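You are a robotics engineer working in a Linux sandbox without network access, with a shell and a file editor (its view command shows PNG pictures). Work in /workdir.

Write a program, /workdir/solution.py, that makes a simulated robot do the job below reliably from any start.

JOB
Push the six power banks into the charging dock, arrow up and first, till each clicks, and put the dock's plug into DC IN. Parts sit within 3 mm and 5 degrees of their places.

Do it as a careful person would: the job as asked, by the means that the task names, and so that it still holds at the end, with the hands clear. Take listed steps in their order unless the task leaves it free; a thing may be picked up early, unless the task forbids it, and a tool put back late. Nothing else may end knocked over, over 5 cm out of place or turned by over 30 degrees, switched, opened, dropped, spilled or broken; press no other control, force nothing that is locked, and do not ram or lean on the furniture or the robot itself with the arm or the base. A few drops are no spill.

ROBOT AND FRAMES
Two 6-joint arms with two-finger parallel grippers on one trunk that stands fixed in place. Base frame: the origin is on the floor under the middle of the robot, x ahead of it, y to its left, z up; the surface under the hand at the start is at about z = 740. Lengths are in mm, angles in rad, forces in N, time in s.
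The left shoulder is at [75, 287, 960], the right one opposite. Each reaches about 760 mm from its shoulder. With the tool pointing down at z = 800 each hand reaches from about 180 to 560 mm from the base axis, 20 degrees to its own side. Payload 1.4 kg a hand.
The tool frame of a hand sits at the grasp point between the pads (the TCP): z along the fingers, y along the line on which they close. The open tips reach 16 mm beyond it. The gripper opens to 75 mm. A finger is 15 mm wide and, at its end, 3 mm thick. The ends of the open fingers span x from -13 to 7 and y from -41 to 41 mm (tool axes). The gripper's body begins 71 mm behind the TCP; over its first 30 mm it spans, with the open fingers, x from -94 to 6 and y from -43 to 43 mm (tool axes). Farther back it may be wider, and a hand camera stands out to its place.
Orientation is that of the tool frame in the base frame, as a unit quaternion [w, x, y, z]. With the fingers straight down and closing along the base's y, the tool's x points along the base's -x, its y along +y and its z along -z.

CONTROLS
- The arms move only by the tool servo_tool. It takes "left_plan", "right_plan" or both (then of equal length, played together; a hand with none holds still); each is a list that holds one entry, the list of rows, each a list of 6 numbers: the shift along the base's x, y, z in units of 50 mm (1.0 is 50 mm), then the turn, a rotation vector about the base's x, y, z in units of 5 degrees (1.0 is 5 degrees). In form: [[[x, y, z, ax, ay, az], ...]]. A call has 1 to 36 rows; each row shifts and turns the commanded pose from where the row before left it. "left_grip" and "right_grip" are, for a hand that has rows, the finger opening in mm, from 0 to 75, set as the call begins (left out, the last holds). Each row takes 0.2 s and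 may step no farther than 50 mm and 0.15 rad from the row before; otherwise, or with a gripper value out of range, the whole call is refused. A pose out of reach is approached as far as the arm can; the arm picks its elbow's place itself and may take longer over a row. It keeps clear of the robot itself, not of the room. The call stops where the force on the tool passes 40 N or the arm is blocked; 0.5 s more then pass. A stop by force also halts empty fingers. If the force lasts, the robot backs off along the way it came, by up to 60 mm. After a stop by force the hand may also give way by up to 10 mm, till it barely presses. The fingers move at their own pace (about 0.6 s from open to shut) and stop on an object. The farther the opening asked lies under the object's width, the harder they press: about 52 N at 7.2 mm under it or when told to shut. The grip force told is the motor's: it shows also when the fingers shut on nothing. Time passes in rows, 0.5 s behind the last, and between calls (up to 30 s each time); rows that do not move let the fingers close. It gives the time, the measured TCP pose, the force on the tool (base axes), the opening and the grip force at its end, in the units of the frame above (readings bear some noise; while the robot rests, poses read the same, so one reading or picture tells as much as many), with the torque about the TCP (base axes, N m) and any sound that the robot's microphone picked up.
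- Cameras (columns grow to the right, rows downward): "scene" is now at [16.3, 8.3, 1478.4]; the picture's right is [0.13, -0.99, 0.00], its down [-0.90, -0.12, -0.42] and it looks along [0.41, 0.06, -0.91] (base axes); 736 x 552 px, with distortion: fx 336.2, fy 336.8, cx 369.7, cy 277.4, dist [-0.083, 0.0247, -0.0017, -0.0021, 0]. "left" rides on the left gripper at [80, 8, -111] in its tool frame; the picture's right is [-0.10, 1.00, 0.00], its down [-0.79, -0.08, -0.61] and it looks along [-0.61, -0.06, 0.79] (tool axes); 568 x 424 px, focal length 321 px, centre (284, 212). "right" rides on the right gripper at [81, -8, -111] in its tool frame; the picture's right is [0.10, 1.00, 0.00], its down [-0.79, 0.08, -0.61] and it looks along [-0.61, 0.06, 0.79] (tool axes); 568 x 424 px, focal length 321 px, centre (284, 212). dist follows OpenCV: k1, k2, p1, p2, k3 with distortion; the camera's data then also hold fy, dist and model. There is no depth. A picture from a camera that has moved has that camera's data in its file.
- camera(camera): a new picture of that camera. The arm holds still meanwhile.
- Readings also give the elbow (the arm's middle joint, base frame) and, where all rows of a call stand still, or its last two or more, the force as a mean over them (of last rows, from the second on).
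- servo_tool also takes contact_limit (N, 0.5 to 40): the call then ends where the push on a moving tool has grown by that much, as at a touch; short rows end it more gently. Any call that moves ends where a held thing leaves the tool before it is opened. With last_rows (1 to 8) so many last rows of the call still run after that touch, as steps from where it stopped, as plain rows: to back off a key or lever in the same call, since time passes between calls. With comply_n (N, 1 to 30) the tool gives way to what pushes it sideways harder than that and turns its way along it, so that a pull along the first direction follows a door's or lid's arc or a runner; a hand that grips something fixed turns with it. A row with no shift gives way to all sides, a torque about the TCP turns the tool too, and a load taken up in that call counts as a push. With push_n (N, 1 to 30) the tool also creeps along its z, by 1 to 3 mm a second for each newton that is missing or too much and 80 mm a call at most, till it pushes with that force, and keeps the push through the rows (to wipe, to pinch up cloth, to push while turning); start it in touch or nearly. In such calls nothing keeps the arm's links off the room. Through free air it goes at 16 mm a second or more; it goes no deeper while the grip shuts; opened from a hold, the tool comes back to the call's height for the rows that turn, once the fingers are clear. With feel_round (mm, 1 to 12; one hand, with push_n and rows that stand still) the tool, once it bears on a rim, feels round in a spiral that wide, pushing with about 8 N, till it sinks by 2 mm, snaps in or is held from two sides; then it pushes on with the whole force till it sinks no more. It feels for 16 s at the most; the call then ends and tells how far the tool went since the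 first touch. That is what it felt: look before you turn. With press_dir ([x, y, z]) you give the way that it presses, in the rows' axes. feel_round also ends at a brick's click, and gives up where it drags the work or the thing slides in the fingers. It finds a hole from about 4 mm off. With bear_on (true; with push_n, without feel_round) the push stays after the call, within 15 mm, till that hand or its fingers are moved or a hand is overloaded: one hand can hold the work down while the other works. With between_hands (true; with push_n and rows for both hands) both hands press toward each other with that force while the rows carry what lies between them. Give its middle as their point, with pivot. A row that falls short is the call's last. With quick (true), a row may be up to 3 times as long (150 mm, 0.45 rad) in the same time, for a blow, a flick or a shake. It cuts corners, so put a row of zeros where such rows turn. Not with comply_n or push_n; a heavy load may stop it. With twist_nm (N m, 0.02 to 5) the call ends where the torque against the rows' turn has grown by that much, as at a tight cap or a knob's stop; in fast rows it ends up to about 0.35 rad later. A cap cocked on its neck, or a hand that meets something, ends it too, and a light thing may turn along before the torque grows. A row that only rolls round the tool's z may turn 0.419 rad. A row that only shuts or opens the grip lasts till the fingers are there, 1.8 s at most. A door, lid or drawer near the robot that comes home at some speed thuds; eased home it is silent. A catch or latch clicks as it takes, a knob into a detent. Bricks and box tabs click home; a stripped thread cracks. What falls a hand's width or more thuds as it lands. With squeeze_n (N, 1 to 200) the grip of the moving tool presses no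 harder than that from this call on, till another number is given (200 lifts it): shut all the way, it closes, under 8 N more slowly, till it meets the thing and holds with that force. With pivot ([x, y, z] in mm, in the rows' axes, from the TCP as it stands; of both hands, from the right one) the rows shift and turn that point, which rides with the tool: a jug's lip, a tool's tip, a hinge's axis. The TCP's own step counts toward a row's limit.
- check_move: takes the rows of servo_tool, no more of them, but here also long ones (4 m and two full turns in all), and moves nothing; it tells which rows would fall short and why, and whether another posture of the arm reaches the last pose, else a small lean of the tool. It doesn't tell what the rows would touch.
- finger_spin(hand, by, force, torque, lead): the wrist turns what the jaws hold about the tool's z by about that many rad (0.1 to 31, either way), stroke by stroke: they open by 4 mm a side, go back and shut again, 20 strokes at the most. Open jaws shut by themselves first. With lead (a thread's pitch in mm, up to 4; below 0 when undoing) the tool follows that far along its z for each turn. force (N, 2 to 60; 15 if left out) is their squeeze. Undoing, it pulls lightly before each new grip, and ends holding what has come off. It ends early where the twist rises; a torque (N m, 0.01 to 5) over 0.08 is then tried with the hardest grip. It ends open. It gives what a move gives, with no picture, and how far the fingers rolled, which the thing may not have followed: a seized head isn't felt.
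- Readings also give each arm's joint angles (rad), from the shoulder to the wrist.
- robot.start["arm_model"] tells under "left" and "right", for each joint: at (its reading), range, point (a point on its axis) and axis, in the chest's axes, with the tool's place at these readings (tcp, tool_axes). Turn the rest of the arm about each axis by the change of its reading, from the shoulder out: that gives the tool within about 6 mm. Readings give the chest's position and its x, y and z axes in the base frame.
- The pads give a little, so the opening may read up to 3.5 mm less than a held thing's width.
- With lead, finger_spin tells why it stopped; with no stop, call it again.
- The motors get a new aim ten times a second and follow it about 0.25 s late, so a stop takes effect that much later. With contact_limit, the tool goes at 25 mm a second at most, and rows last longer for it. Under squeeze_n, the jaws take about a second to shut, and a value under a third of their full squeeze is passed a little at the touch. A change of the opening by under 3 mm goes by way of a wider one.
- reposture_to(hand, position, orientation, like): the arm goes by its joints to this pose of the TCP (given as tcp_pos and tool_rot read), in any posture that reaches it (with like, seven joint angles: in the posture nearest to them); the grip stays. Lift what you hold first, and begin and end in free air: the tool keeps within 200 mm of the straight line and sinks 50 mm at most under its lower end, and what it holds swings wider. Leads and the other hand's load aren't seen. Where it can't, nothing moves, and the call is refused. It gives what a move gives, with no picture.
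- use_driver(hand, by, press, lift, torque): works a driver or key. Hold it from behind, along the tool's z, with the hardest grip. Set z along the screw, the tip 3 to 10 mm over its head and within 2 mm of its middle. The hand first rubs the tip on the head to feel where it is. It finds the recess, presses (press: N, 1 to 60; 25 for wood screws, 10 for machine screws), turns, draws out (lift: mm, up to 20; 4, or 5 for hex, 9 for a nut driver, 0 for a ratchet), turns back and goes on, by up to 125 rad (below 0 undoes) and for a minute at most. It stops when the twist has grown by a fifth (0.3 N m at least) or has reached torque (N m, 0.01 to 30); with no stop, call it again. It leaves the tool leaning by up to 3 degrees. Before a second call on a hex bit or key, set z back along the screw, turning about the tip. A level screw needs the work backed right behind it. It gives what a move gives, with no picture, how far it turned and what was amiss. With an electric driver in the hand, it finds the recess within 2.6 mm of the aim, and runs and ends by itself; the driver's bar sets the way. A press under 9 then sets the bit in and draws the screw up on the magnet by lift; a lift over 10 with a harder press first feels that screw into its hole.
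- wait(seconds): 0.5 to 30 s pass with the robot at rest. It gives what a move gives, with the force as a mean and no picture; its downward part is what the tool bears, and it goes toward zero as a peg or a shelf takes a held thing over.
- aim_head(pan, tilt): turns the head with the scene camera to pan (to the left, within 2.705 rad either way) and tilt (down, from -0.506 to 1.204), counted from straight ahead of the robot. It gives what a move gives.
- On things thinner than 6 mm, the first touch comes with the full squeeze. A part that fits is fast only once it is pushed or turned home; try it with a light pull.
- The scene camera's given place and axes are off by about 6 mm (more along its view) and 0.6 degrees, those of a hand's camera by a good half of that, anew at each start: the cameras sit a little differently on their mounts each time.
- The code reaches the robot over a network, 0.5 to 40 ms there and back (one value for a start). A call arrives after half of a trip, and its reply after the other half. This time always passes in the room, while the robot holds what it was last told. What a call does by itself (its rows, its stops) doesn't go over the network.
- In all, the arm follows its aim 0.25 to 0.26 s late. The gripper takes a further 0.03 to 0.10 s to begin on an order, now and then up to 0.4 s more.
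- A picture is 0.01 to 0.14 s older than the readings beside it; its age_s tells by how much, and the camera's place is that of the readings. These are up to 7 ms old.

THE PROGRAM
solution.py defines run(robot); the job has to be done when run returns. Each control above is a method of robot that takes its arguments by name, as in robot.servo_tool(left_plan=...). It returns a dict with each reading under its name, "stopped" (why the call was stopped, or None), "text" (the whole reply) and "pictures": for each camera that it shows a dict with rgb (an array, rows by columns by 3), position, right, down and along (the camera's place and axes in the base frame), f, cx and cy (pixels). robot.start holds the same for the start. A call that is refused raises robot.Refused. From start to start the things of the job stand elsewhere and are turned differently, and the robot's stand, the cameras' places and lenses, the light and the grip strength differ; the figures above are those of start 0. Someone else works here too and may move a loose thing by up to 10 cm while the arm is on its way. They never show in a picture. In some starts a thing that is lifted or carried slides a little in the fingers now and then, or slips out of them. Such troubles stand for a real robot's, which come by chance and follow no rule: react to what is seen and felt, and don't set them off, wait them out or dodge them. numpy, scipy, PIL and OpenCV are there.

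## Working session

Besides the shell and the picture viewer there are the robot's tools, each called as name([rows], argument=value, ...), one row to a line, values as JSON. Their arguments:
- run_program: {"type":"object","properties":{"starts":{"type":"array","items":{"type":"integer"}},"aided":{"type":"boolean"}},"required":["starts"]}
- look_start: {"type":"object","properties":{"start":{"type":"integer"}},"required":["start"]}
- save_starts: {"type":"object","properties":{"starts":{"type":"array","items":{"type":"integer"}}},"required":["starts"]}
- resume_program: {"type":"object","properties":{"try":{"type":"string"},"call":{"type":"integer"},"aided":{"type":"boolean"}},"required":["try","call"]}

Start 0 reads:
time: 0.0
left_tcp_pos: [258.3, 87.6, 1018.1]
left_tool_rot: [-0.001, 0.002, 1.0, -0.003]
left_ft_force: [-0.6, -0.1, -0.3]
left_moment: [-0.04, -0.04, -0.01]
left_finger_gap: 74.8
left_gripper_force: 0.0
left_joint angles: [0.717, 0.201, 0.0, 1.452, 1.487, 1.566, 0.714]
left_elbow: [115.8, 251.4, 1220.3]
right_tcp_pos: [295.3, -156.8, 1018.0]
right_tool_rot: [0.002, 0.0, 1.0, 0.004]
right_ft_force: [-0.5, 0.1, 0.3]
right_moment: [0.0, 0.02, -0.05]
right_finger_gap: 74.8
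right_gripper_force: 0.1
right_joint angles: [0.471, 0.162, 0.0, 1.497, 1.475, 1.566, 0.469]
right_elbow: [117.8, -274.2, 1221.6]
chest position: [0.0, -0.1, 960.0]
chest axes: [[1.0, -0.0002, 0.0], [0.0002, 1.0, 0.0], [0.0, 0.0, 1.0]]
head pan, tilt: [0.133, 1.14]
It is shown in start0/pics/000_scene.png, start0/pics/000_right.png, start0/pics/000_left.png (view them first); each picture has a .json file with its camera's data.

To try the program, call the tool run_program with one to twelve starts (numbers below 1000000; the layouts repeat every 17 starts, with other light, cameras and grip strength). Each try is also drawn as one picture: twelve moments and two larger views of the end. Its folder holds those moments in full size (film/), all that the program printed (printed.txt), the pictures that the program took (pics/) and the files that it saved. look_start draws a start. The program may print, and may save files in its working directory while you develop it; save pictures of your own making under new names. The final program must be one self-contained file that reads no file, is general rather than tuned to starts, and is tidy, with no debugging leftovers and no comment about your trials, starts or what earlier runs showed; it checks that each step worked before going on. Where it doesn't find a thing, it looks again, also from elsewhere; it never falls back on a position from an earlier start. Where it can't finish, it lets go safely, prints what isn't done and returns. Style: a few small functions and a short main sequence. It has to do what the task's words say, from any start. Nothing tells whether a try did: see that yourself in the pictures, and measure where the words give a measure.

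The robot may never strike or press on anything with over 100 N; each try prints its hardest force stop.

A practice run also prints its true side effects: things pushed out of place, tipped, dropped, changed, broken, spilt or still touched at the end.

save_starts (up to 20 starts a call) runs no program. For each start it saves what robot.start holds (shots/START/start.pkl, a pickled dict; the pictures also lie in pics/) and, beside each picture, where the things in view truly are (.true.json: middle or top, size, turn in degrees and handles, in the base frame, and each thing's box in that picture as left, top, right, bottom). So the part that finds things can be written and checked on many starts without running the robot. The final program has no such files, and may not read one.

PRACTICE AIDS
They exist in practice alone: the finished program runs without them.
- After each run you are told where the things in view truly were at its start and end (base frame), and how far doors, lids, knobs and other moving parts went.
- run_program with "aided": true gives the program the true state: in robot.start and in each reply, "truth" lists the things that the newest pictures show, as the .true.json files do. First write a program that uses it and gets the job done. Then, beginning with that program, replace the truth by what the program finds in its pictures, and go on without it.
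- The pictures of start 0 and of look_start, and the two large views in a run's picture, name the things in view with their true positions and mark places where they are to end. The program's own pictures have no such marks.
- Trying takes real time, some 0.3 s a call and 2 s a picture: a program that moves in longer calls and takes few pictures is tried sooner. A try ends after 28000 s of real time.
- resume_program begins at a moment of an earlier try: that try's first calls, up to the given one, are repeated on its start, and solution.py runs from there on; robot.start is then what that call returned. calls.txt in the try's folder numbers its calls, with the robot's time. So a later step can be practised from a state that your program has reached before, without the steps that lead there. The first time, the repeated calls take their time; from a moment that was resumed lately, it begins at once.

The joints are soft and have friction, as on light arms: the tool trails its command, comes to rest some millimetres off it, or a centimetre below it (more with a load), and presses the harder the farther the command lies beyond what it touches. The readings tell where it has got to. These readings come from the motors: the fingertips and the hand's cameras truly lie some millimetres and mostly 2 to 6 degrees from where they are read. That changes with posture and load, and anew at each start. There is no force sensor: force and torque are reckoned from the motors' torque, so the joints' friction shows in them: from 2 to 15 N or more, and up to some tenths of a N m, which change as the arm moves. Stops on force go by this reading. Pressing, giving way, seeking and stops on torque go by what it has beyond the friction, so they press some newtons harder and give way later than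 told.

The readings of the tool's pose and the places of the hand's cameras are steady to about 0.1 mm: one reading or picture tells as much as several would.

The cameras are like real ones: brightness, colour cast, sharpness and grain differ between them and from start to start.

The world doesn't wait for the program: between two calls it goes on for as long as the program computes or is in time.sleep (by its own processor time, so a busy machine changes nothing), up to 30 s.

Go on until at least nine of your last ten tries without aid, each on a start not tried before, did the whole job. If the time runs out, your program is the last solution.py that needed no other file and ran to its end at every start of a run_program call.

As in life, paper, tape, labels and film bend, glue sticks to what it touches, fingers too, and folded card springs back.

```bash
cd /workdir; ls -laR . | head -50; cat start0/pics/*.json; nproc; python3 -c "import cv2, numpy, scipy; print(cv2.__version__, numpy.__version__, scipy.__version__)"
```

```text
.:
total 16
drwxr-xr-x  4 agent agent 4096 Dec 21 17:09 .
drwxr-xr-x 22 root  root  4096 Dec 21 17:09 ..
drwxr-xr-x  2 agent agent 4096 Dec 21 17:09 pics
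drwxr-xr-x  3 agent agent 4096 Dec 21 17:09 start0

./pics:
total 8
drwxr-xr-x 2 agent agent 4096 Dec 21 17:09 .
drwxr-xr-x 4 agent agent 4096 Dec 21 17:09 ..

./start0:
total 12
drwxr-xr-x 3 agent agent 4096 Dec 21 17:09 .
drwxr-xr-x 4 agent agent 4096 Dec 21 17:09 ..
drwxr-xr-x 2 agent agent 4096 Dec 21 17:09 pics

./start0/pics:
total 1028
drwxr-xr-x 2 agent agent   4096 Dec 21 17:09 .
drwxr-xr-x 3 agent agent   4096 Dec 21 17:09 ..
-rw-r--r-- 1 agent agent    194 Jan  1  1970 000_left.json
-rw-r--r-- 1 agent agent 278817 Jan  1  1970 000_left.png
-rw-r--r-- 1 agent agent    197 Jan  1  1970 000_right.json
-rw-r--r-- 1 agent agent 280244 Jan  1  1970 000_right.png
-rw-r--r-- 1 agent agent    271 Jan  1  1970 000_scene.json
-rw-r--r-- 1 agent agent 465961 Jan  1  1970 000_scene.png
{"position": [177.6, 96.8, 1128.8], "right": [0.0998, 0.995, -0.0063], "down": [0.7881, -0.0752, 0.611], "along": [0.6075, -0.066, -0.7916], "f": 321.1, "cx": 284.0, "cy": 212.0, "age_s": 0.038}{"position": [213.3, -165.8, 1129.0], "right": [-0.0983, 0.9952, 0.0058], "down": [0.7842, 0.0738, 0.6161], "along": [0.6126, 0.0651, -0.7877], "f": 321.1, "cx": 284.0, "cy": 212.0, "age_s": 0.047}{"position": [16.3, 8.3, 1478.4], "right": [0.1323, -0.9912, 0.0], "down": [-0.9005, -0.1202, -0.418], "along": [0.4143, 0.0553, -0.9085], "f": 336.2, "cx": 369.7, "cy": 277.4, "fy": 336.8, "dist": [-0.083, 0.0247, -0.0017, -0.0021, 0], "model": "radial", "age_s": 0.038}2
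4.12.0 2.3.5 1.16.1
```

View /workdir/start0/pics/000_scene.png

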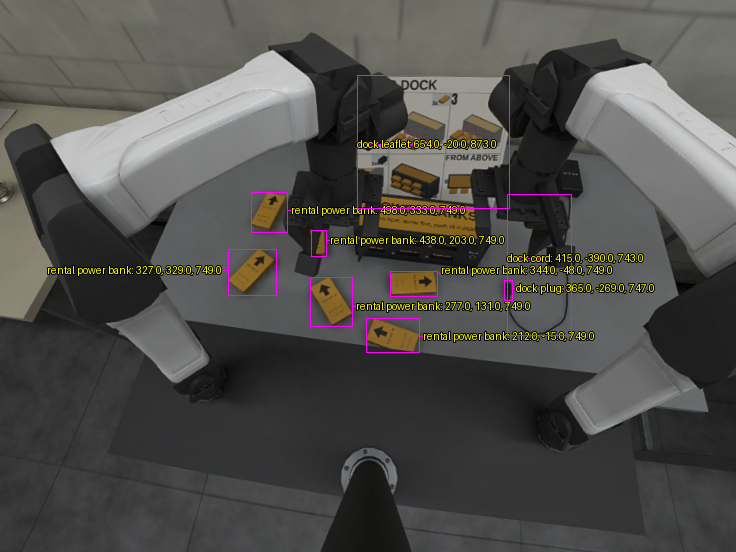

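View /workdir/start0/pics/000_right.png

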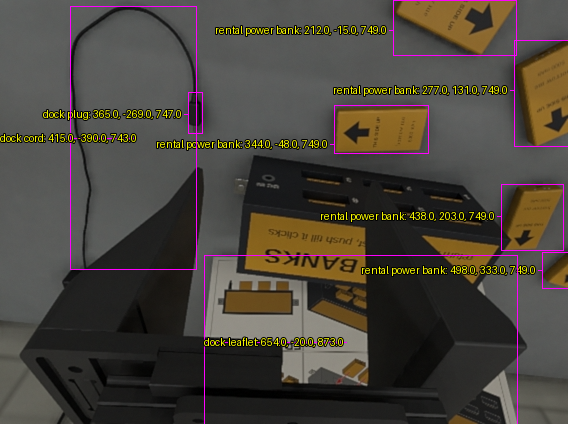

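View /workdir/start0/pics/000_left.png

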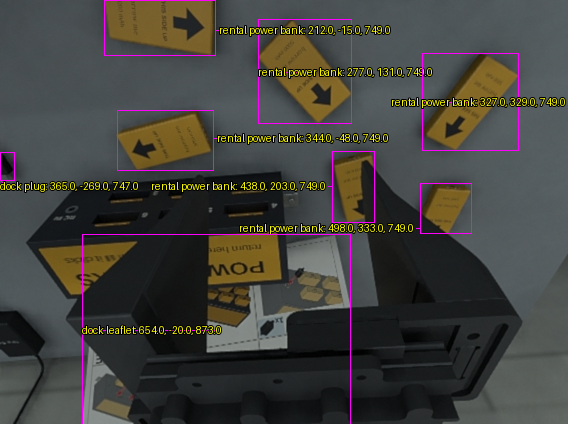

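save_starts(starts=[0,1,2,3,4,5,6,7,8,9,10,11,12,13,14,15,16])

```text
shots/0: start.pkl, pics/000_scene.true.json, pics/000_right.true.json, pics/000_left.true.json
shots/1: start.pkl, pics/000_scene.true.json, pics/000_right.true.json, pics/000_left.true.json
shots/2: start.pkl, pics/000_scene.true.json, pics/000_right.true.json, pics/000_left.true.json
shots/3: start.pkl, pics/000_scene.true.json, pics/000_right.true.json, pics/000_left.true.json
shots/4: start.pkl, pics/000_scene.true.json, pics/000_right.true.json, pics/000_left.true.json
shots/5: start.pkl, pics/000_scene.true.json, pics/000_right.true.json, pics/000_left.true.json
shots/6: start.pkl, pics/000_scene.true.json, pics/000_right.true.json, pics/000_left.true.json
shots/7: start.pkl, pics/000_scene.true.json, pics/000_right.true.json, pics/000_left.true.json
shots/8: start.pkl, pics/000_scene.true.json, pics/000_right.true.json, pics/000_left.true.json
shots/9: start.pkl, pics/000_scene.true.json, pics/000_right.true.json, pics/000_left.true.json
shots/10: start.pkl, pics/000_scene.true.json, pics/000_right.true.json, pics/000_left.true.json
shots/11: start.pkl, pics/000_scene.true.json, pics/000_right.true.json, pics/000_left.true.json
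shots/12: start.pkl, pics/000_scene.true.json, pics/000_right.true.json, pics/000_left.true.json
shots/13: start.pkl, pics/000_scene.true.json, pics/000_right.true.json, pics/000_left.true.json
shots/14: start.pkl, pics/000_scene.true.json, pics/000_right.true.json, pics/000_left.true.json
shots/15: start.pkl, pics/000_scene.true.json, pics/000_right.true.json, pics/000_left.true.json
shots/16: start.pkl, pics/000_scene.true.json, pics/000_right.true.json, pics/000_left.true.json
```

look_start(start=1)

```text
time: 0.0
left_tcp_pos: [296.7, 362.2, 1018.0]
left_tool_rot: [0.0, 0.0, 1.0, -0.001]
left_ft_force: [-0.3, 0.3, -0.3]
left_moment: [-0.03, 0.03, 0.02]
left_finger_gap: 74.9
left_gripper_force: 0.0
left_joint angles: [-0.218, 0.068, 0.0, 1.604, 1.471, 1.569, -0.22]
left_elbow: [96.4, 305.7, 1224.0]
right_tcp_pos: [399.4, -298.8, 884.4]
right_tool_rot: [0.002, -0.002, 1.0, 0.004]
right_ft_force: [-1.1, 0.3, -0.2]
right_moment: [0.06, -0.03, -0.02]
right_finger_gap: 75.0
right_gripper_force: 0.0
right_joint angles: [0.0, 0.473, 0.0, 1.618, 1.047, 1.562, -0.003]
right_elbow: [201.3, -300.1, 1197.1]
chest position: [0.0, 0.1, 959.9]
chest axes: [[1.0, 0.0, 0.0], [0.0, 1.0, 0.0], [0.0, 0.0, 1.0]]
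head pan, tilt: [0.511, 1.033]
pictures: runs/002_start1/pics/000_scene.png, runs/002_start1/pics/000_right.png, runs/002_start1/pics/000_left.png
```

```bash
cd /workdir; cat shots/0/pics/000_scene.true.json; echo; python3 -c "
import pickle
s=pickle.load(open('shots/0/start.pkl','rb'))
for k,v in s.items():
    if k=='pictures':
        for c,p in v.items(): print(c,{a:(b if a!='rgb' else b.shape) for a,b in p.items()})
    else: print(k,v)
"; ls shots/0/pics
```

```text
{"time_s": 0.0, "things": [{"name": "rental power bank", "centre": [438.0, 203.0, 749.0], "size": [52.0, 18.0, 104.0], "yaw": -77.0, "tilt": 90, "foot_top_z": [740.0, 758.0], "box": [311, 230, 326, 256]}, {"name": "rental power bank", "centre": [498.0, 333.0, 749.0], "size": [52.0, 18.0, 104.0], "yaw": -100.0, "tilt": 90, "foot_top_z": [740.0, 758.0], "box": [251, 192, 287, 232]}, {"name": "rental power bank", "centre": [277.0, 131.0, 749.0], "size": [52.0, 18.0, 104.0], "yaw": -50.0, "tilt": 90, "foot_top_z": [740.0, 758.0], "box": [310, 277, 352, 326]}, {"name": "rental power bank", "centre": [327.0, 329.0, 749.0], "size": [52.0, 18.0, 104.0], "yaw": -119.0, "tilt": 90, "foot_top_z": [740.0, 758.0], "box": [228, 249, 276, 295]}, {"name": "rental power bank", "centre": [212.0, -15.0, 749.0], "size": [52.0, 18.0, 104.0], "yaw": -13.0, "tilt": 90, "foot_top_z": [740.0, 758.0], "box": [366, 318, 419, 352]}, {"name": "rental power bank", "centre": [344.0, -48.0, 749.0], "size": [52.0, 18.0, 104.0], "yaw": -169.0, "tilt": 90, "foot_top_z": [740.0, 758.0], "box": [390, 271, 437, 296]}, {"name": "dock plug", "centre": [365.0, -269.0, 747.0], "size": [14.0, 14.0, 38.0], "yaw": -89.0, "tilt": 90, "foot_top_z": [740.0, 754.0], "box": [504, 280, 512, 300]}, {"name": "dock cord", "centre": [415.0, -390.0, 743.0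], "corners": [[660.0, -450.0, 750.0], [308.0, -273.0, 745.0], [265.0, -347.0, 742.0], [660.0, -450.0, 750.0]], "top_z": 750.0, "box": [507, 194, 571, 335]}, {"name": "dock leaflet", "centre": [654.0, -20.0, 873.0], "size": [420.0, 193.0, 265.0], "yaw": -81.0, "tilt": 0, "foot_top_z": [740.0, 1005.0], "box": [357, 75, 509, 208]}]}
stopped None
text time: 0.0
left_tcp_pos: [258.3, 87.6, 1018.1]
left_tool_rot: [-0.001, 0.002, 1.0, -0.003]
left_ft_force: [-0.6, -0.1, -0.3]
left_moment: [-0.04, -0.04, -0.01]
left_finger_gap: 74.8
left_gripper_force: 0.0
left_joint angles: [0.717, 0.201, 0.0, 1.452, 1.487, 1.566, 0.714]
left_elbow: [115.8, 251.4, 1220.3]
right_tcp_pos: [295.3, -156.8, 1018.0]
right_tool_rot: [0.002, 0.0, 1.0, 0.004]
right_ft_force: [-0.5, 0.1, 0.3]
right_moment: [0.0, 0.02, -0.05]
right_finger_gap: 74.8
right_gripper_force: 0.1
right_joint angles: [0.471, 0.162, 0.0, 1.497, 1.475, 1.566, 0.469]
right_elbow: [117.8, -274.2, 1221.6]
chest position: [0.0, -0.1, 960.0]
chest axes: [[1.0, -0.0002, 0.0], [0.0002, 1.0, 0.0], [0.0, 0.0, 1.0]]
head pan, tilt: [0.133, 1.14]
time 0.0
left_tcp_pos [258.3, 87.6, 1018.1]
left_tool_rot [-0.001, 0.002, 1.0, -0.003]
left_ft_force [-0.6, -0.1, -0.3]
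left_moment [-0.04, -0.04, -0.01]
left_finger_gap 74.8
left_gripper_force 0.0
left_joint angles [0.717, 0.201, 0.0, 1.452, 1.487, 1.566, 0.714]
left_elbow [115.8, 251.4, 1220.3]
right_tcp_pos [295.3, -156.8, 1018.0]
right_tool_rot [0.002, 0.0, 1.0, 0.004]
right_ft_force [-0.5, 0.1, 0.3]
right_moment [0.0, 0.02, -0.05]
right_finger_gap 74.8
right_gripper_force 0.1
right_joint angles [0.471, 0.162, 0.0, 1.497, 1.475, 1.566, 0.469]
right_elbow [117.8, -274.2, 1221.6]
chest position [0.0, -0.1, 960.0]
chest axes [[1.0, -0.0002, 0.0], [0.0002, 1.0, 0.0], [0.0, 0.0, 1.0]]
head pan, tilt [0.133, 1.14]
scene {'position': array([  16.3,    8.3, 1478.4]), 'right': array([ 0.1323, -0.9912,  0.    ]), 'down': array([-0.9005, -0.1202, -0.418 ]), 'along': array([ 0.4143,  0.0553, -0.9085]), 'f': 336.2, 'cx': 369.7, 'cy': 277.4, 'fy': 336.8, 'dist': array([-0.083 ,  0.0247, -0.0017, -0.0021,  0.    ]), 'model': 'radial', 'age_s': 0.038, 'rgb': (552, 736, 3)}
right {'position': array([ 213.3, -165.8, 1129. ]), 'right': array([-0.0983,  0.9952,  0.0058]), 'down': array([0.7842, 0.0738, 0.6161]), 'along': array([ 0.6126,  0.0651, -0.7877]), 'f': 321.1, 'cx': 284.0, 'cy': 212.0, 'age_s': 0.047, 'rgb': (424, 568, 3)}
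left {'position': array([ 177.6,   96.8, 1128.8]), 'right': array([ 0.0998,  0.995 , -0.0063]), 'down': array([ 0.7881, -0.0752,  0.611 ]), 'along': array([ 0.6075, -0.066 , -0.7916]), 'f': 321.1, 'cx': 284.0, 'cy': 212.0, 'age_s': 0.038, 'rgb': (424, 568, 3)}
arm_model {'left': {'at': [0.71716, 0.20089, 0.0, 1.45194, 1.48685, 1.56539, 0.71471], 'range': [[-2.58309, 3.01942], [-1.53589, 2.05949], [0.0, 0.0], [0.03491, 3.05433], [-1.53589, 1.53589], [0.03491, 3.10669], [-2.05949, 2.05949]], 'point': [[60.0, 300.0, -40.9], [75.1, 286.8, 0.0], [75.1, 286.8, 0.0], [114.8, 252.2, 258.7], [302.5, 88.5, 298.4], [332.4, 62.5, 224.5], [302.6, 88.2, 189.1]], 'axis': [[0.0, 0.0, -1.0], [0.6572, 0.7537, 0.0], [0.0, 0.0, 0.0], [0.6572, 0.7537, 0.0], [0.6572, 0.7537, 0.0], [0.7537, -0.6572, 0.0017], [0.0022, 0.0052, 1.0]], 'slides': [False, False, False, False, False, False, False], 'tcp': [258.3, 87.7, 58.2], 'tool_axes': [[-1.0, 0.0025, 0.0022], [0.0025, 1.0, -0.0052], [-0.0022, -0.0052, -1.0]]}, 'right': {'at': [0.47089, 0.16249, 0.0, 1.49732, 1.47463, 1.56608, 0.47002], 'range': [[-2.58309, 3.01942], [-1.53589, 2.05949], [0.0, 0.0], [0.03491, 3.05433], [-1.53589, 1.53589], [0.03491, 3.10669], [-2.05949, 2.05949]], 'point': [[60.0, -300.0, -40.9], [77.8, -290.9, 0.0], [77.8, -290.9, 0.0], [115.9, -271.5, 260.5], [338.1, -158.4, 298.5], [373.8, -140.3, 224.8], [338.7, -157.9, 189.2]], 'axis': [[0.0, 0.0, 1.0], [-0.4536, 0.8912, 0.0], [0.0, 0.0, 0.0], [-0.4536, 0.8912, 0.0], [-0.4536, 0.8912, 0.0], [-0.8912, -0.4536, -0.0071], [0.0043, 0.0074, -1.0]], 'slides': [False, False, False, False, False, False, False], 'tcp': [295.3, -157.0, 58.0], 'tool_axes': [[-1.0, -0.0008, -0.0043], [-0.0008, 1.0, 0.0074], [0.0043, 0.0074, -1.0]]}}
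000_left.json
000_left.png
000_left.true.json
000_right.json
000_right.png
000_right.true.json
000_scene.json
000_scene.png
000_scene.true.json
```

View /workdir/runs/002_start1/pics/000_scene.png

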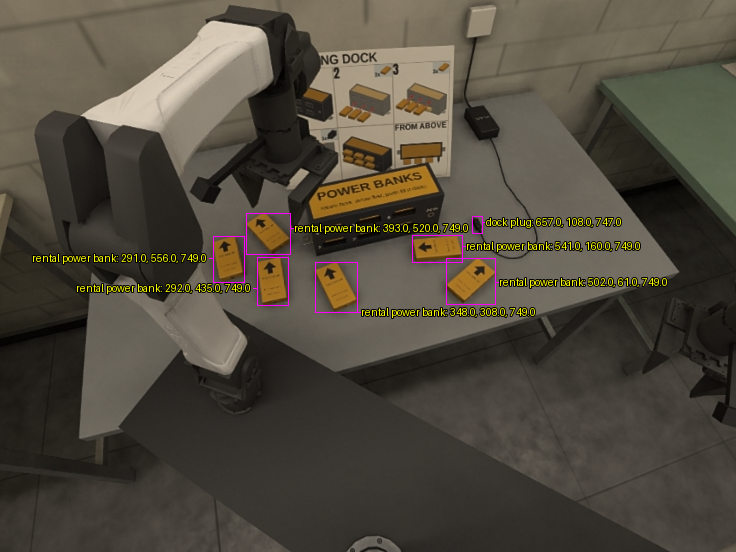

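```bash
cd /workdir; mkdir -p tmp; python3 -c "
import pickle,cv2,numpy as np,json
ims=[]
for i in range(17):
    s=pickle.load(open(f'shots/{i}/start.pkl','rb'))
    im=s['pictures']['scene']['rgb'][:,:,::-1].copy()
    cv2.putText(im,str(i),(10,40),0,1.3,(0,255,0),2)
    ims.append(im)
    print(i,s['left_tcp_pos'],s['right_tcp_pos'],s['head pan, tilt'],s['chest position'], s['pictures']['scene']['f'],s['pictures']['left']['f'],s['pictures']['right']['f'])
    T={}
    for c in ['scene','left','right']:
        for t in json.load(open(f'shots/{i}/pics/000_{c}.true.json'))['things']:
            T[(t['name'],tuple(t['centre']))]=t
    for k,t in sorted(T.items()): print('   ',t['name'],t['centre'],t.get('size'),t.get('yaw'),t.get('tilt'),t.get('foot_top_z'))
ims.append(np.zeros_like(ims[0]))
for k in range(3):
    a=ims[k*6:k*6+6]
    cv2.imwrite(f'tmp/m{k}.png',np.vstack([np.hstack(a[:2]),np.hstack(a[2:4]),np.hstack(a[4:])]))
"
```

```text
0 [258.3, 87.6, 1018.1] [295.3, -156.8, 1018.0] [0.133, 1.14] [0.0, -0.1, 960.0] 336.2 321.1 321.1
    dock cord [415.0, -390.0, 743.0] None None None None
    dock leaflet [654.0, -20.0, 873.0] [420.0, 193.0, 265.0] -81.0 0 [740.0, 1005.0]
    dock plug [365.0, -269.0, 747.0] [14.0, 14.0, 38.0] -89.0 90 [740.0, 754.0]
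    rental power bank [212.0, -15.0, 749.0] [52.0, 18.0, 104.0] -13.0 90 [740.0, 758.0]
    rental power bank [277.0, 131.0, 749.0] [52.0, 18.0, 104.0] -50.0 90 [740.0, 758.0]
    rental power bank [327.0, 329.0, 749.0] [52.0, 18.0, 104.0] -119.0 90 [740.0, 758.0]
    rental power bank [344.0, -48.0, 749.0] [52.0, 18.0, 104.0] -169.0 90 [740.0, 758.0]
    rental power bank [438.0, 203.0, 749.0] [52.0, 18.0, 104.0] -77.0 90 [740.0, 758.0]
    rental power bank [498.0, 333.0, 749.0] [52.0, 18.0, 104.0] -100.0 90 [740.0, 758.0]
1 [296.7, 362.2, 1018.0] [399.4, -298.8, 884.4] [0.511, 1.033] [0.0, 0.1, 959.9] 395.8 321.1 321.1
    dock plug [657.0, 108.0, 747.0] [14.0, 14.0, 38.0] -49.0 90 [740.0, 754.0]
    rental power bank [291.0, 556.0, 749.0] [52.0, 18.0, 104.0] -41.0 90 [740.0, 758.0]
    rental power bank [292.0, 435.0, 749.0] [52.0, 18.0, 104.0] -47.0 90 [740.0, 758.0]
    rental power bank [348.0, 308.0, 749.0] [52.0, 18.0, 104.0] -35.0 90 [740.0, 758.0]
    rental power bank [393.0, 520.0, 749.0] [52.0, 18.0, 104.0] -19.0 90 [740.0, 758.0]
    rental power bank [502.0, 61.0, 749.0] [52.0, 18.0, 104.0] -109.0 90 [740.0, 758.0]
    rental power bank [541.0, 160.0, 749.0] [52.0, 18.0, 104.0] 35.0 90 [740.0, 758.0]
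2 [219.4, 315.2, 805.7] [321.9, -226.6, 1018.6] [-0.024, 0.932] [0.0, -0.1, 960.2] 334.8 321.1 321.1
    dock cord [513.0, -501.0, 743.0] None None None None
    dock plug [457.0, -386.0, 747.0] [14.0, 14.0, 38.0] -87.0 90 [740.0, 754.0]
    rental power bank [336.0, 47.0, 749.0] [52.0, 18.0, 104.0] -59.0 90 [740.0, 758.0]
    rental power bank [359.0, 215.0, 749.0] [52.0, 18.0, 104.0] -85.0 90 [740.0, 758.0]
    rental power bank [366.0, -108.0, 749.0] [52.0, 18.0, 104.0] 14.0 90 [740.0, 758.0]
    rental power bank [377.0, -302.0, 749.0] [52.0, 18.0, 104.0] -179.0 90 [740.0, 758.0]
    rental power bank [515.0, 234.0, 749.0] [52.0, 18.0, 104.0] -134.0 90 [740.0, 758.0]
    rental power bank [516.0, 50.0, 749.0] [52.0, 18.0, 104.0] -83.0 90 [740.0, 758.0]
3 [268.9, 51.1, 1018.0] [314.2, -237.5, 1018.3] [-0.068, 1.14] [0.0, 0.1, 959.8] 310.5 321.1 321.1
    dock cord [426.0, -447.0, 743.0] None None None None
    dock leaflet [623.0, -14.0, 873.0] [420.0, 193.0, 265.0] -91.0 0 [740.0, 1005.0]
    dock plug [412.0, -346.0, 747.0] [14.0, 14.0, 38.0] -95.0 90 [740.0, 754.0]
    rental power bank [231.0, 210.0, 749.0] [52.0, 18.0, 104.0] -75.0 90 [740.0, 758.0]
    rental power bank [311.0, -90.0, 749.0] [52.0, 18.0, 104.0] -33.0 90 [740.0, 758.0]
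    rental power bank [316.0, -239.0, 749.0] [52.0, 18.0, 104.0] -174.0 90 [740.0, 758.0]
    rental power bank [317.0, 73.0, 749.0] [52.0, 18.0, 104.0] -85.0 90 [740.0, 758.0]
    rental power bank [421.0, 156.0, 749.0] [52.0, 18.0, 104.0] -96.0 90 [740.0, 758.0]
    rental power bank [451.0, 267.0, 749.0] [52.0, 18.0, 104.0] -101.0 90 [740.0, 758.0]
4 [309.4, 298.3, 1017.1] [288.1, -270.0, 1018.0] [-0.033, 1.093] [0.2, 0.1, 960.0] 407.8 321.1 321.1
    dock cord [478.0, -496.0, 743.0] None None None None
    dock plug [472.0, -395.0, 747.0] [14.0, 14.0, 38.0] -94.0 90 [740.0, 754.0]
    rental power bank [272.0, -136.0, 749.0] [52.0, 18.0, 104.0] -6.0 90 [740.0, 758.0]
    rental power bank [296.0, 176.0, 749.0] [52.0, 18.0, 104.0] -95.0 90 [740.0, 758.0]
    rental power bank [361.0, -25.0, 749.0] [52.0, 18.0, 104.0] -83.0 90 [740.0, 758.0]
    rental power bank [396.0, -145.0, 749.0] [52.0, 18.0, 104.0] -175.0 90 [740.0, 758.0]
    rental power bank [519.0, 241.0, 749.0] [52.0, 18.0, 104.0] -107.0 90 [740.0, 758.0]
    rental power bank [524.0, 91.0, 749.0] [52.0, 18.0, 104.0] -100.0 90 [740.0, 758.0]
5 [307.6, 300.3, 1018.6] [290.6, -267.6, 1017.9] [-0.15, 1.129] [-0.1, -0.0, 960.0] 347.4 321.1 321.1
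    dock cord [428.0, -493.0, 743.0] None None None None
    dock plug [422.0, -384.0, 747.0] [14.0, 14.0, 38.0] -92.0 90 [740.0, 754.0]
    rental power bank [223.0, -129.0, 749.0] [52.0, 18.0, 104.0] 11.0 90 [740.0, 758.0]
    rental power bank [240.0, 170.0, 749.0] [52.0, 18.0, 104.0] -115.0 90 [740.0, 758.0]
    rental power bank [244.0, -322.0, 749.0] [52.0, 18.0, 104.0] 154.0 90 [740.0, 758.0]
    rental power bank [275.0, -7.0, 749.0] [52.0, 18.0, 104.0] -82.0 90 [740.0, 758.0]
    rental power bank [406.0, 190.0, 749.0] [52.0, 18.0, 104.0] -91.0 90 [740.0, 758.0]
    rental power bank [424.0, 58.0, 749.0] [52.0, 18.0, 104.0] -71.0 90 [740.0, 758.0]
6 [293.5, 161.0, 1018.2] [269.3, -47.4, 1018.0] [0.136, 1.028] [0.1, 0.0, 960.0] 318.5 321.1 321.1
    dock plug [466.0, -215.0, 747.0] [14.0, 14.0, 38.0] -92.0 90 [740.0, 754.0]
    rental power bank [330.0, 241.0, 749.0] [52.0, 18.0, 104.0] -55.0 90 [740.0, 758.0]
    rental power bank [375.0, 95.0, 749.0] [52.0, 18.0, 104.0] -24.0 90 [740.0, 758.0]
    rental power bank [382.0, 375.0, 749.0] [52.0, 18.0, 104.0] -90.0 90 [740.0, 758.0]
    rental power bank [392.0, -78.0, 749.0] [52.0, 18.0, 104.0] -157.0 90 [740.0, 758.0]
    rental power bank [534.0, 412.0, 749.0] [52.0, 18.0, 104.0] -107.0 90 [740.0, 758.0]
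    rental power bank [569.0, 288.0, 749.0] [52.0, 18.0, 104.0] -101.0 90 [740.0, 758.0]
7 [277.4, 435.8, 1016.2] [240.6, -485.2, 1016.9] [0.169, 0.838] [0.1, 0.1, 959.9] 332.1 321.1 321.1
    dock cord [526.0, -440.0, 743.0] None None None None
    dock plug [512.0, -332.0, 747.0] [14.0, 14.0, 38.0] -97.0 90 [740.0, 754.0]
    rental power bank [388.0, 77.0, 749.0] [52.0, 18.0, 104.0] -50.0 90 [740.0, 758.0]
    rental power bank [398.0, 256.0, 749.0] [52.0, 18.0, 104.0] -83.0 90 [740.0, 758.0]
    rental power bank [399.0, -64.0, 749.0] [52.0, 18.0, 104.0] -26.0 90 [740.0, 758.0]
    rental power bank [403.0, -203.0, 749.0] [52.0, 18.0, 104.0] -166.0 90 [740.0, 758.0]
    rental power bank [543.0, 132.0, 749.0] [52.0, 18.0, 104.0] -54.0 90 [740.0, 758.0]
    rental power bank [614.0, 242.0, 749.0] [52.0, 18.0, 104.0] -111.0 90 [740.0, 758.0]
8 [254.4, 98.4, 1018.2] [254.3, -100.9, 1017.9] [0.164, 1.114] [-0.0, 0.1, 960.0] 356.4 321.1 321.1
    dock cord [427.0, -403.0, 743.0] None None None None
    dock plug [419.0, -312.0, 747.0] [14.0, 14.0, 38.0] -88.0 90 [740.0, 754.0]
    rental power bank [220.0, 112.0, 749.0] [52.0, 18.0, 104.0] -70.0 90 [740.0, 758.0]
    rental power bank [299.0, -16.0, 749.0] [52.0, 18.0, 104.0] 22.0 90 [740.0, 758.0]
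    rental power bank [365.0, 361.0, 749.0] [52.0, 18.0, 104.0] -100.0 90 [740.0, 758.0]
    rental power bank [368.0, -215.0, 749.0] [52.0, 18.0, 104.0] -142.0 90 [740.0, 758.0]
    rental power bank [519.0, 295.0, 749.0] [52.0, 18.0, 104.0] -76.0 90 [740.0, 758.0]
    rental power bank [523.0, 188.0, 749.0] [52.0, 18.0, 104.0] -116.0 90 [740.0, 758.0]
9 [267.0, 62.0, 1018.1] [277.1, -185.5, 1018.1] [-0.11, 1.145] [0.0, 0.1, 960.0] 306.3 321.1 321.1
    dock cord [429.0, -461.0, 743.0] None None None None
    dock plug [429.0, -382.0, 747.0] [14.0, 14.0, 38.0] -87.0 90 [740.0, 754.0]
    rental power bank [227.0, 87.0, 749.0] [52.0, 18.0, 104.0] -73.0 90 [740.0, 758.0]
    rental power bank [237.0, -174.0, 749.0] [52.0, 18.0, 104.0] -164.0 90 [740.0, 758.0]
    rental power bank [327.0, -150.0, 749.0] [52.0, 18.0, 104.0] -8.0 90 [740.0, 758.0]
    rental power bank [363.0, 298.0, 749.0] [52.0, 18.0, 104.0] -71.0 90 [740.0, 758.0]
    rental power bank [448.0, 142.0, 749.0] [52.0, 18.0, 104.0] -89.0 90 [740.0, 758.0]
    rental power bank [493.0, 283.0, 749.0] [52.0, 18.0, 104.0] -96.0 90 [740.0, 758.0]
10 [305.1, 137.6, 1018.2] [265.3, -453.3, 1016.6] [0.084, 1.087] [0.0, -0.0, 960.0] 368.7 321.1 321.1
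    dock cord [475.0, -352.0, 743.0] None None None None
    dock plug [462.0, -261.0, 747.0] [14.0, 14.0, 38.0] -93.0 90 [740.0, 754.0]
    rental power bank [275.0, -46.0, 749.0] [52.0, 18.0, 104.0] -147.0 90 [740.0, 758.0]
    rental power bank [318.0, 325.0, 749.0] [52.0, 18.0, 104.0] -81.0 90 [740.0, 758.0]
    rental power bank [368.0, 166.0, 749.0] [52.0, 18.0, 104.0] -63.0 90 [740.0, 758.0]
    rental power bank [382.0, -87.0, 749.0] [52.0, 18.0, 104.0] -18.0 90 [740.0, 758.0]
    rental power bank [494.0, 261.0, 749.0] [52.0, 18.0, 104.0] -98.0 90 [740.0, 758.0]
    rental power bank [587.0, 355.0, 749.0] [52.0, 18.0, 104.0] -112.0 90 [740.0, 758.0]
11 [286.9, 423.2, 1016.9] [279.1, -184.1, 1018.2] [-0.234, 1.121] [0.1, -0.0, 960.0] 373.2 321.1 321.1
    dock cord [476.0, -462.0, 743.0] None None None None
    dock plug [466.0, -394.0, 747.0] [14.0, 14.0, 38.0] -97.0 90 [740.0, 754.0]
    rental power bank [285.0, 61.0, 749.0] [52.0, 18.0, 104.0] -82.0 90 [740.0, 758.0]
    rental power bank [309.0, -294.0, 749.0] [52.0, 18.0, 104.0] -172.0 90 [740.0, 758.0]
    rental power bank [363.0, -92.0, 749.0] [52.0, 18.0, 104.0] -5.0 90 [740.0, 758.0]
    rental power bank [394.0, 272.0, 749.0] [52.0, 18.0, 104.0] -130.0 90 [740.0, 758.0]
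    rental power bank [538.0, 130.0, 749.0] [52.0, 18.0, 104.0] -120.0 90 [740.0, 758.0]
    rental power bank [591.0, 255.0, 749.0] [52.0, 18.0, 104.0] -115.0 90 [740.0, 758.0]
12 [268.6, 448.7, 1017.1] [283.5, -176.2, 1018.3] [0.086, 0.97] [-0.0, -0.1, 959.8] 409.9 321.1 321.1
    dock cord [467.0, -417.0, 743.0] None None None None
    dock plug [428.0, -329.0, 747.0] [14.0, 14.0, 38.0] -84.0 90 [740.0, 754.0]
    rental power bank [297.0, 105.0, 749.0] [52.0, 18.0, 104.0] -72.0 90 [740.0, 758.0]
    rental power bank [300.0, 249.0, 749.0] [52.0, 18.0, 104.0] -90.0 90 [740.0, 758.0]
    rental power bank [345.0, -236.0, 749.0] [52.0, 18.0, 104.0] -153.0 90 [740.0, 758.0]
    rental power bank [352.0, -31.0, 749.0] [52.0, 18.0, 104.0] -30.0 90 [740.0, 758.0]
    rental power bank [470.0, 187.0, 749.0] [52.0, 18.0, 104.0] -102.0 90 [740.0, 758.0]
    rental power bank [474.0, 344.0, 749.0] [52.0, 18.0, 104.0] -86.0 90 [740.0, 758.0]
13 [261.0, 463.9, 1016.6] [260.5, -459.0, 1017.0] [0.227, 0.929] [-0.0, -0.2, 960.0] 353.8 321.1 321.1
    dock cord [569.0, -391.0, 743.0] None None None None
    dock plug [534.0, -272.0, 747.0] [14.0, 14.0, 38.0] -90.0 90 [740.0, 754.0]
    rental power bank [355.0, -8.0, 749.0] [52.0, 18.0, 104.0] -10.0 90 [740.0, 758.0]
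    rental power bank [377.0, 293.0, 749.0] [52.0, 18.0, 104.0] -122.0 90 [740.0, 758.0]
    rental power bank [382.0, 141.0, 749.0] [52.0, 18.0, 104.0] -40.0 90 [740.0, 758.0]
    rental power bank [460.0, -140.0, 749.0] [52.0, 18.0, 104.0] -148.0 90 [740.0, 758.0]
    rental power bank [550.0, 306.0, 749.0] [52.0, 18.0, 104.0] -96.0 90 [740.0, 758.0]
    rental power bank [575.0, 204.0, 749.0] [52.0, 18.0, 104.0] -107.0 90 [740.0, 758.0]
14 [268.0, 449.0, 1017.2] [256.1, -95.7, 1018.2] [0.15, 1.04] [-0.0, 0.0, 960.0] 371.5 321.1 321.1
    dock plug [480.0, -332.0, 747.0] [14.0, 14.0, 38.0] -91.0 90 [740.0, 754.0]
    rental power bank [339.0, 102.0, 749.0] [52.0, 18.0, 104.0] -104.0 90 [740.0, 758.0]
    rental power bank [352.0, 321.0, 749.0] [52.0, 18.0, 104.0] -72.0 90 [740.0, 758.0]
    rental power bank [402.0, -37.0, 749.0] [52.0, 18.0, 104.0] -11.0 90 [740.0, 758.0]
    rental power bank [404.0, -199.0, 749.0] [52.0, 18.0, 104.0] 170.0 90 [740.0, 758.0]
    rental power bank [550.0, 187.0, 749.0] [52.0, 18.0, 104.0] -98.0 90 [740.0, 758.0]
    rental power bank [643.0, 306.0, 749.0] [52.0, 18.0, 104.0] -95.0 90 [740.0, 758.0]
15 [266.5, 452.7, 1015.9] [292.6, -160.7, 1018.3] [-0.066, 0.969] [-0.0, -0.0, 959.9] 313.9 321.1 321.1
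    dock cord [476.0, -391.0, 743.0] None None None None
    dock plug [461.0, -280.0, 747.0] [14.0, 14.0, 38.0] -93.0 90 [740.0, 754.0]
    rental power bank [345.0, 96.0, 749.0] [52.0, 18.0, 104.0] -42.0 90 [740.0, 758.0]
    rental power bank [366.0, -170.0, 749.0] [52.0, 18.0, 104.0] 166.0 90 [740.0, 758.0]
    rental power bank [372.0, 243.0, 749.0] [52.0, 18.0, 104.0] -127.0 90 [740.0, 758.0]
    rental power bank [378.0, -37.0, 749.0] [52.0, 18.0, 104.0] -25.0 90 [740.0, 758.0]
    rental power bank [511.0, 183.0, 749.0] [52.0, 18.0, 104.0] -68.0 90 [740.0, 758.0]
    rental power bank [567.0, 300.0, 749.0] [52.0, 18.0, 104.0] -135.0 90 [740.0, 758.0]
16 [259.6, 458.6, 1016.8] [257.1, -92.2, 1018.7] [0.056, 1.044] [0.1, 0.0, 960.1] 340.6 321.1 321.1
    dock plug [460.0, -276.0, 747.0] [14.0, 14.0, 38.0] -87.0 90 [740.0, 754.0]
    rental power bank [319.0, 347.0, 749.0] [52.0, 18.0, 104.0] -83.0 90 [740.0, 758.0]
    rental power bank [341.0, -191.0, 749.0] [52.0, 18.0, 104.0] 170.0 90 [740.0, 758.0]
    rental power bank [366.0, 146.0, 749.0] [52.0, 18.0, 104.0] -43.0 90 [740.0, 758.0]
    rental power bank [440.0, -97.0, 749.0] [52.0, 18.0, 104.0] -19.0 90 [740.0, 758.0]
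    rental power bank [538.0, 326.0, 749.0] [52.0, 18.0, 104.0] -96.0 90 [740.0, 758.0]
    rental power bank [593.0, 217.0, 749.0] [52.0, 18.0, 104.0] -101.0 90 [740.0, 758.0]
```

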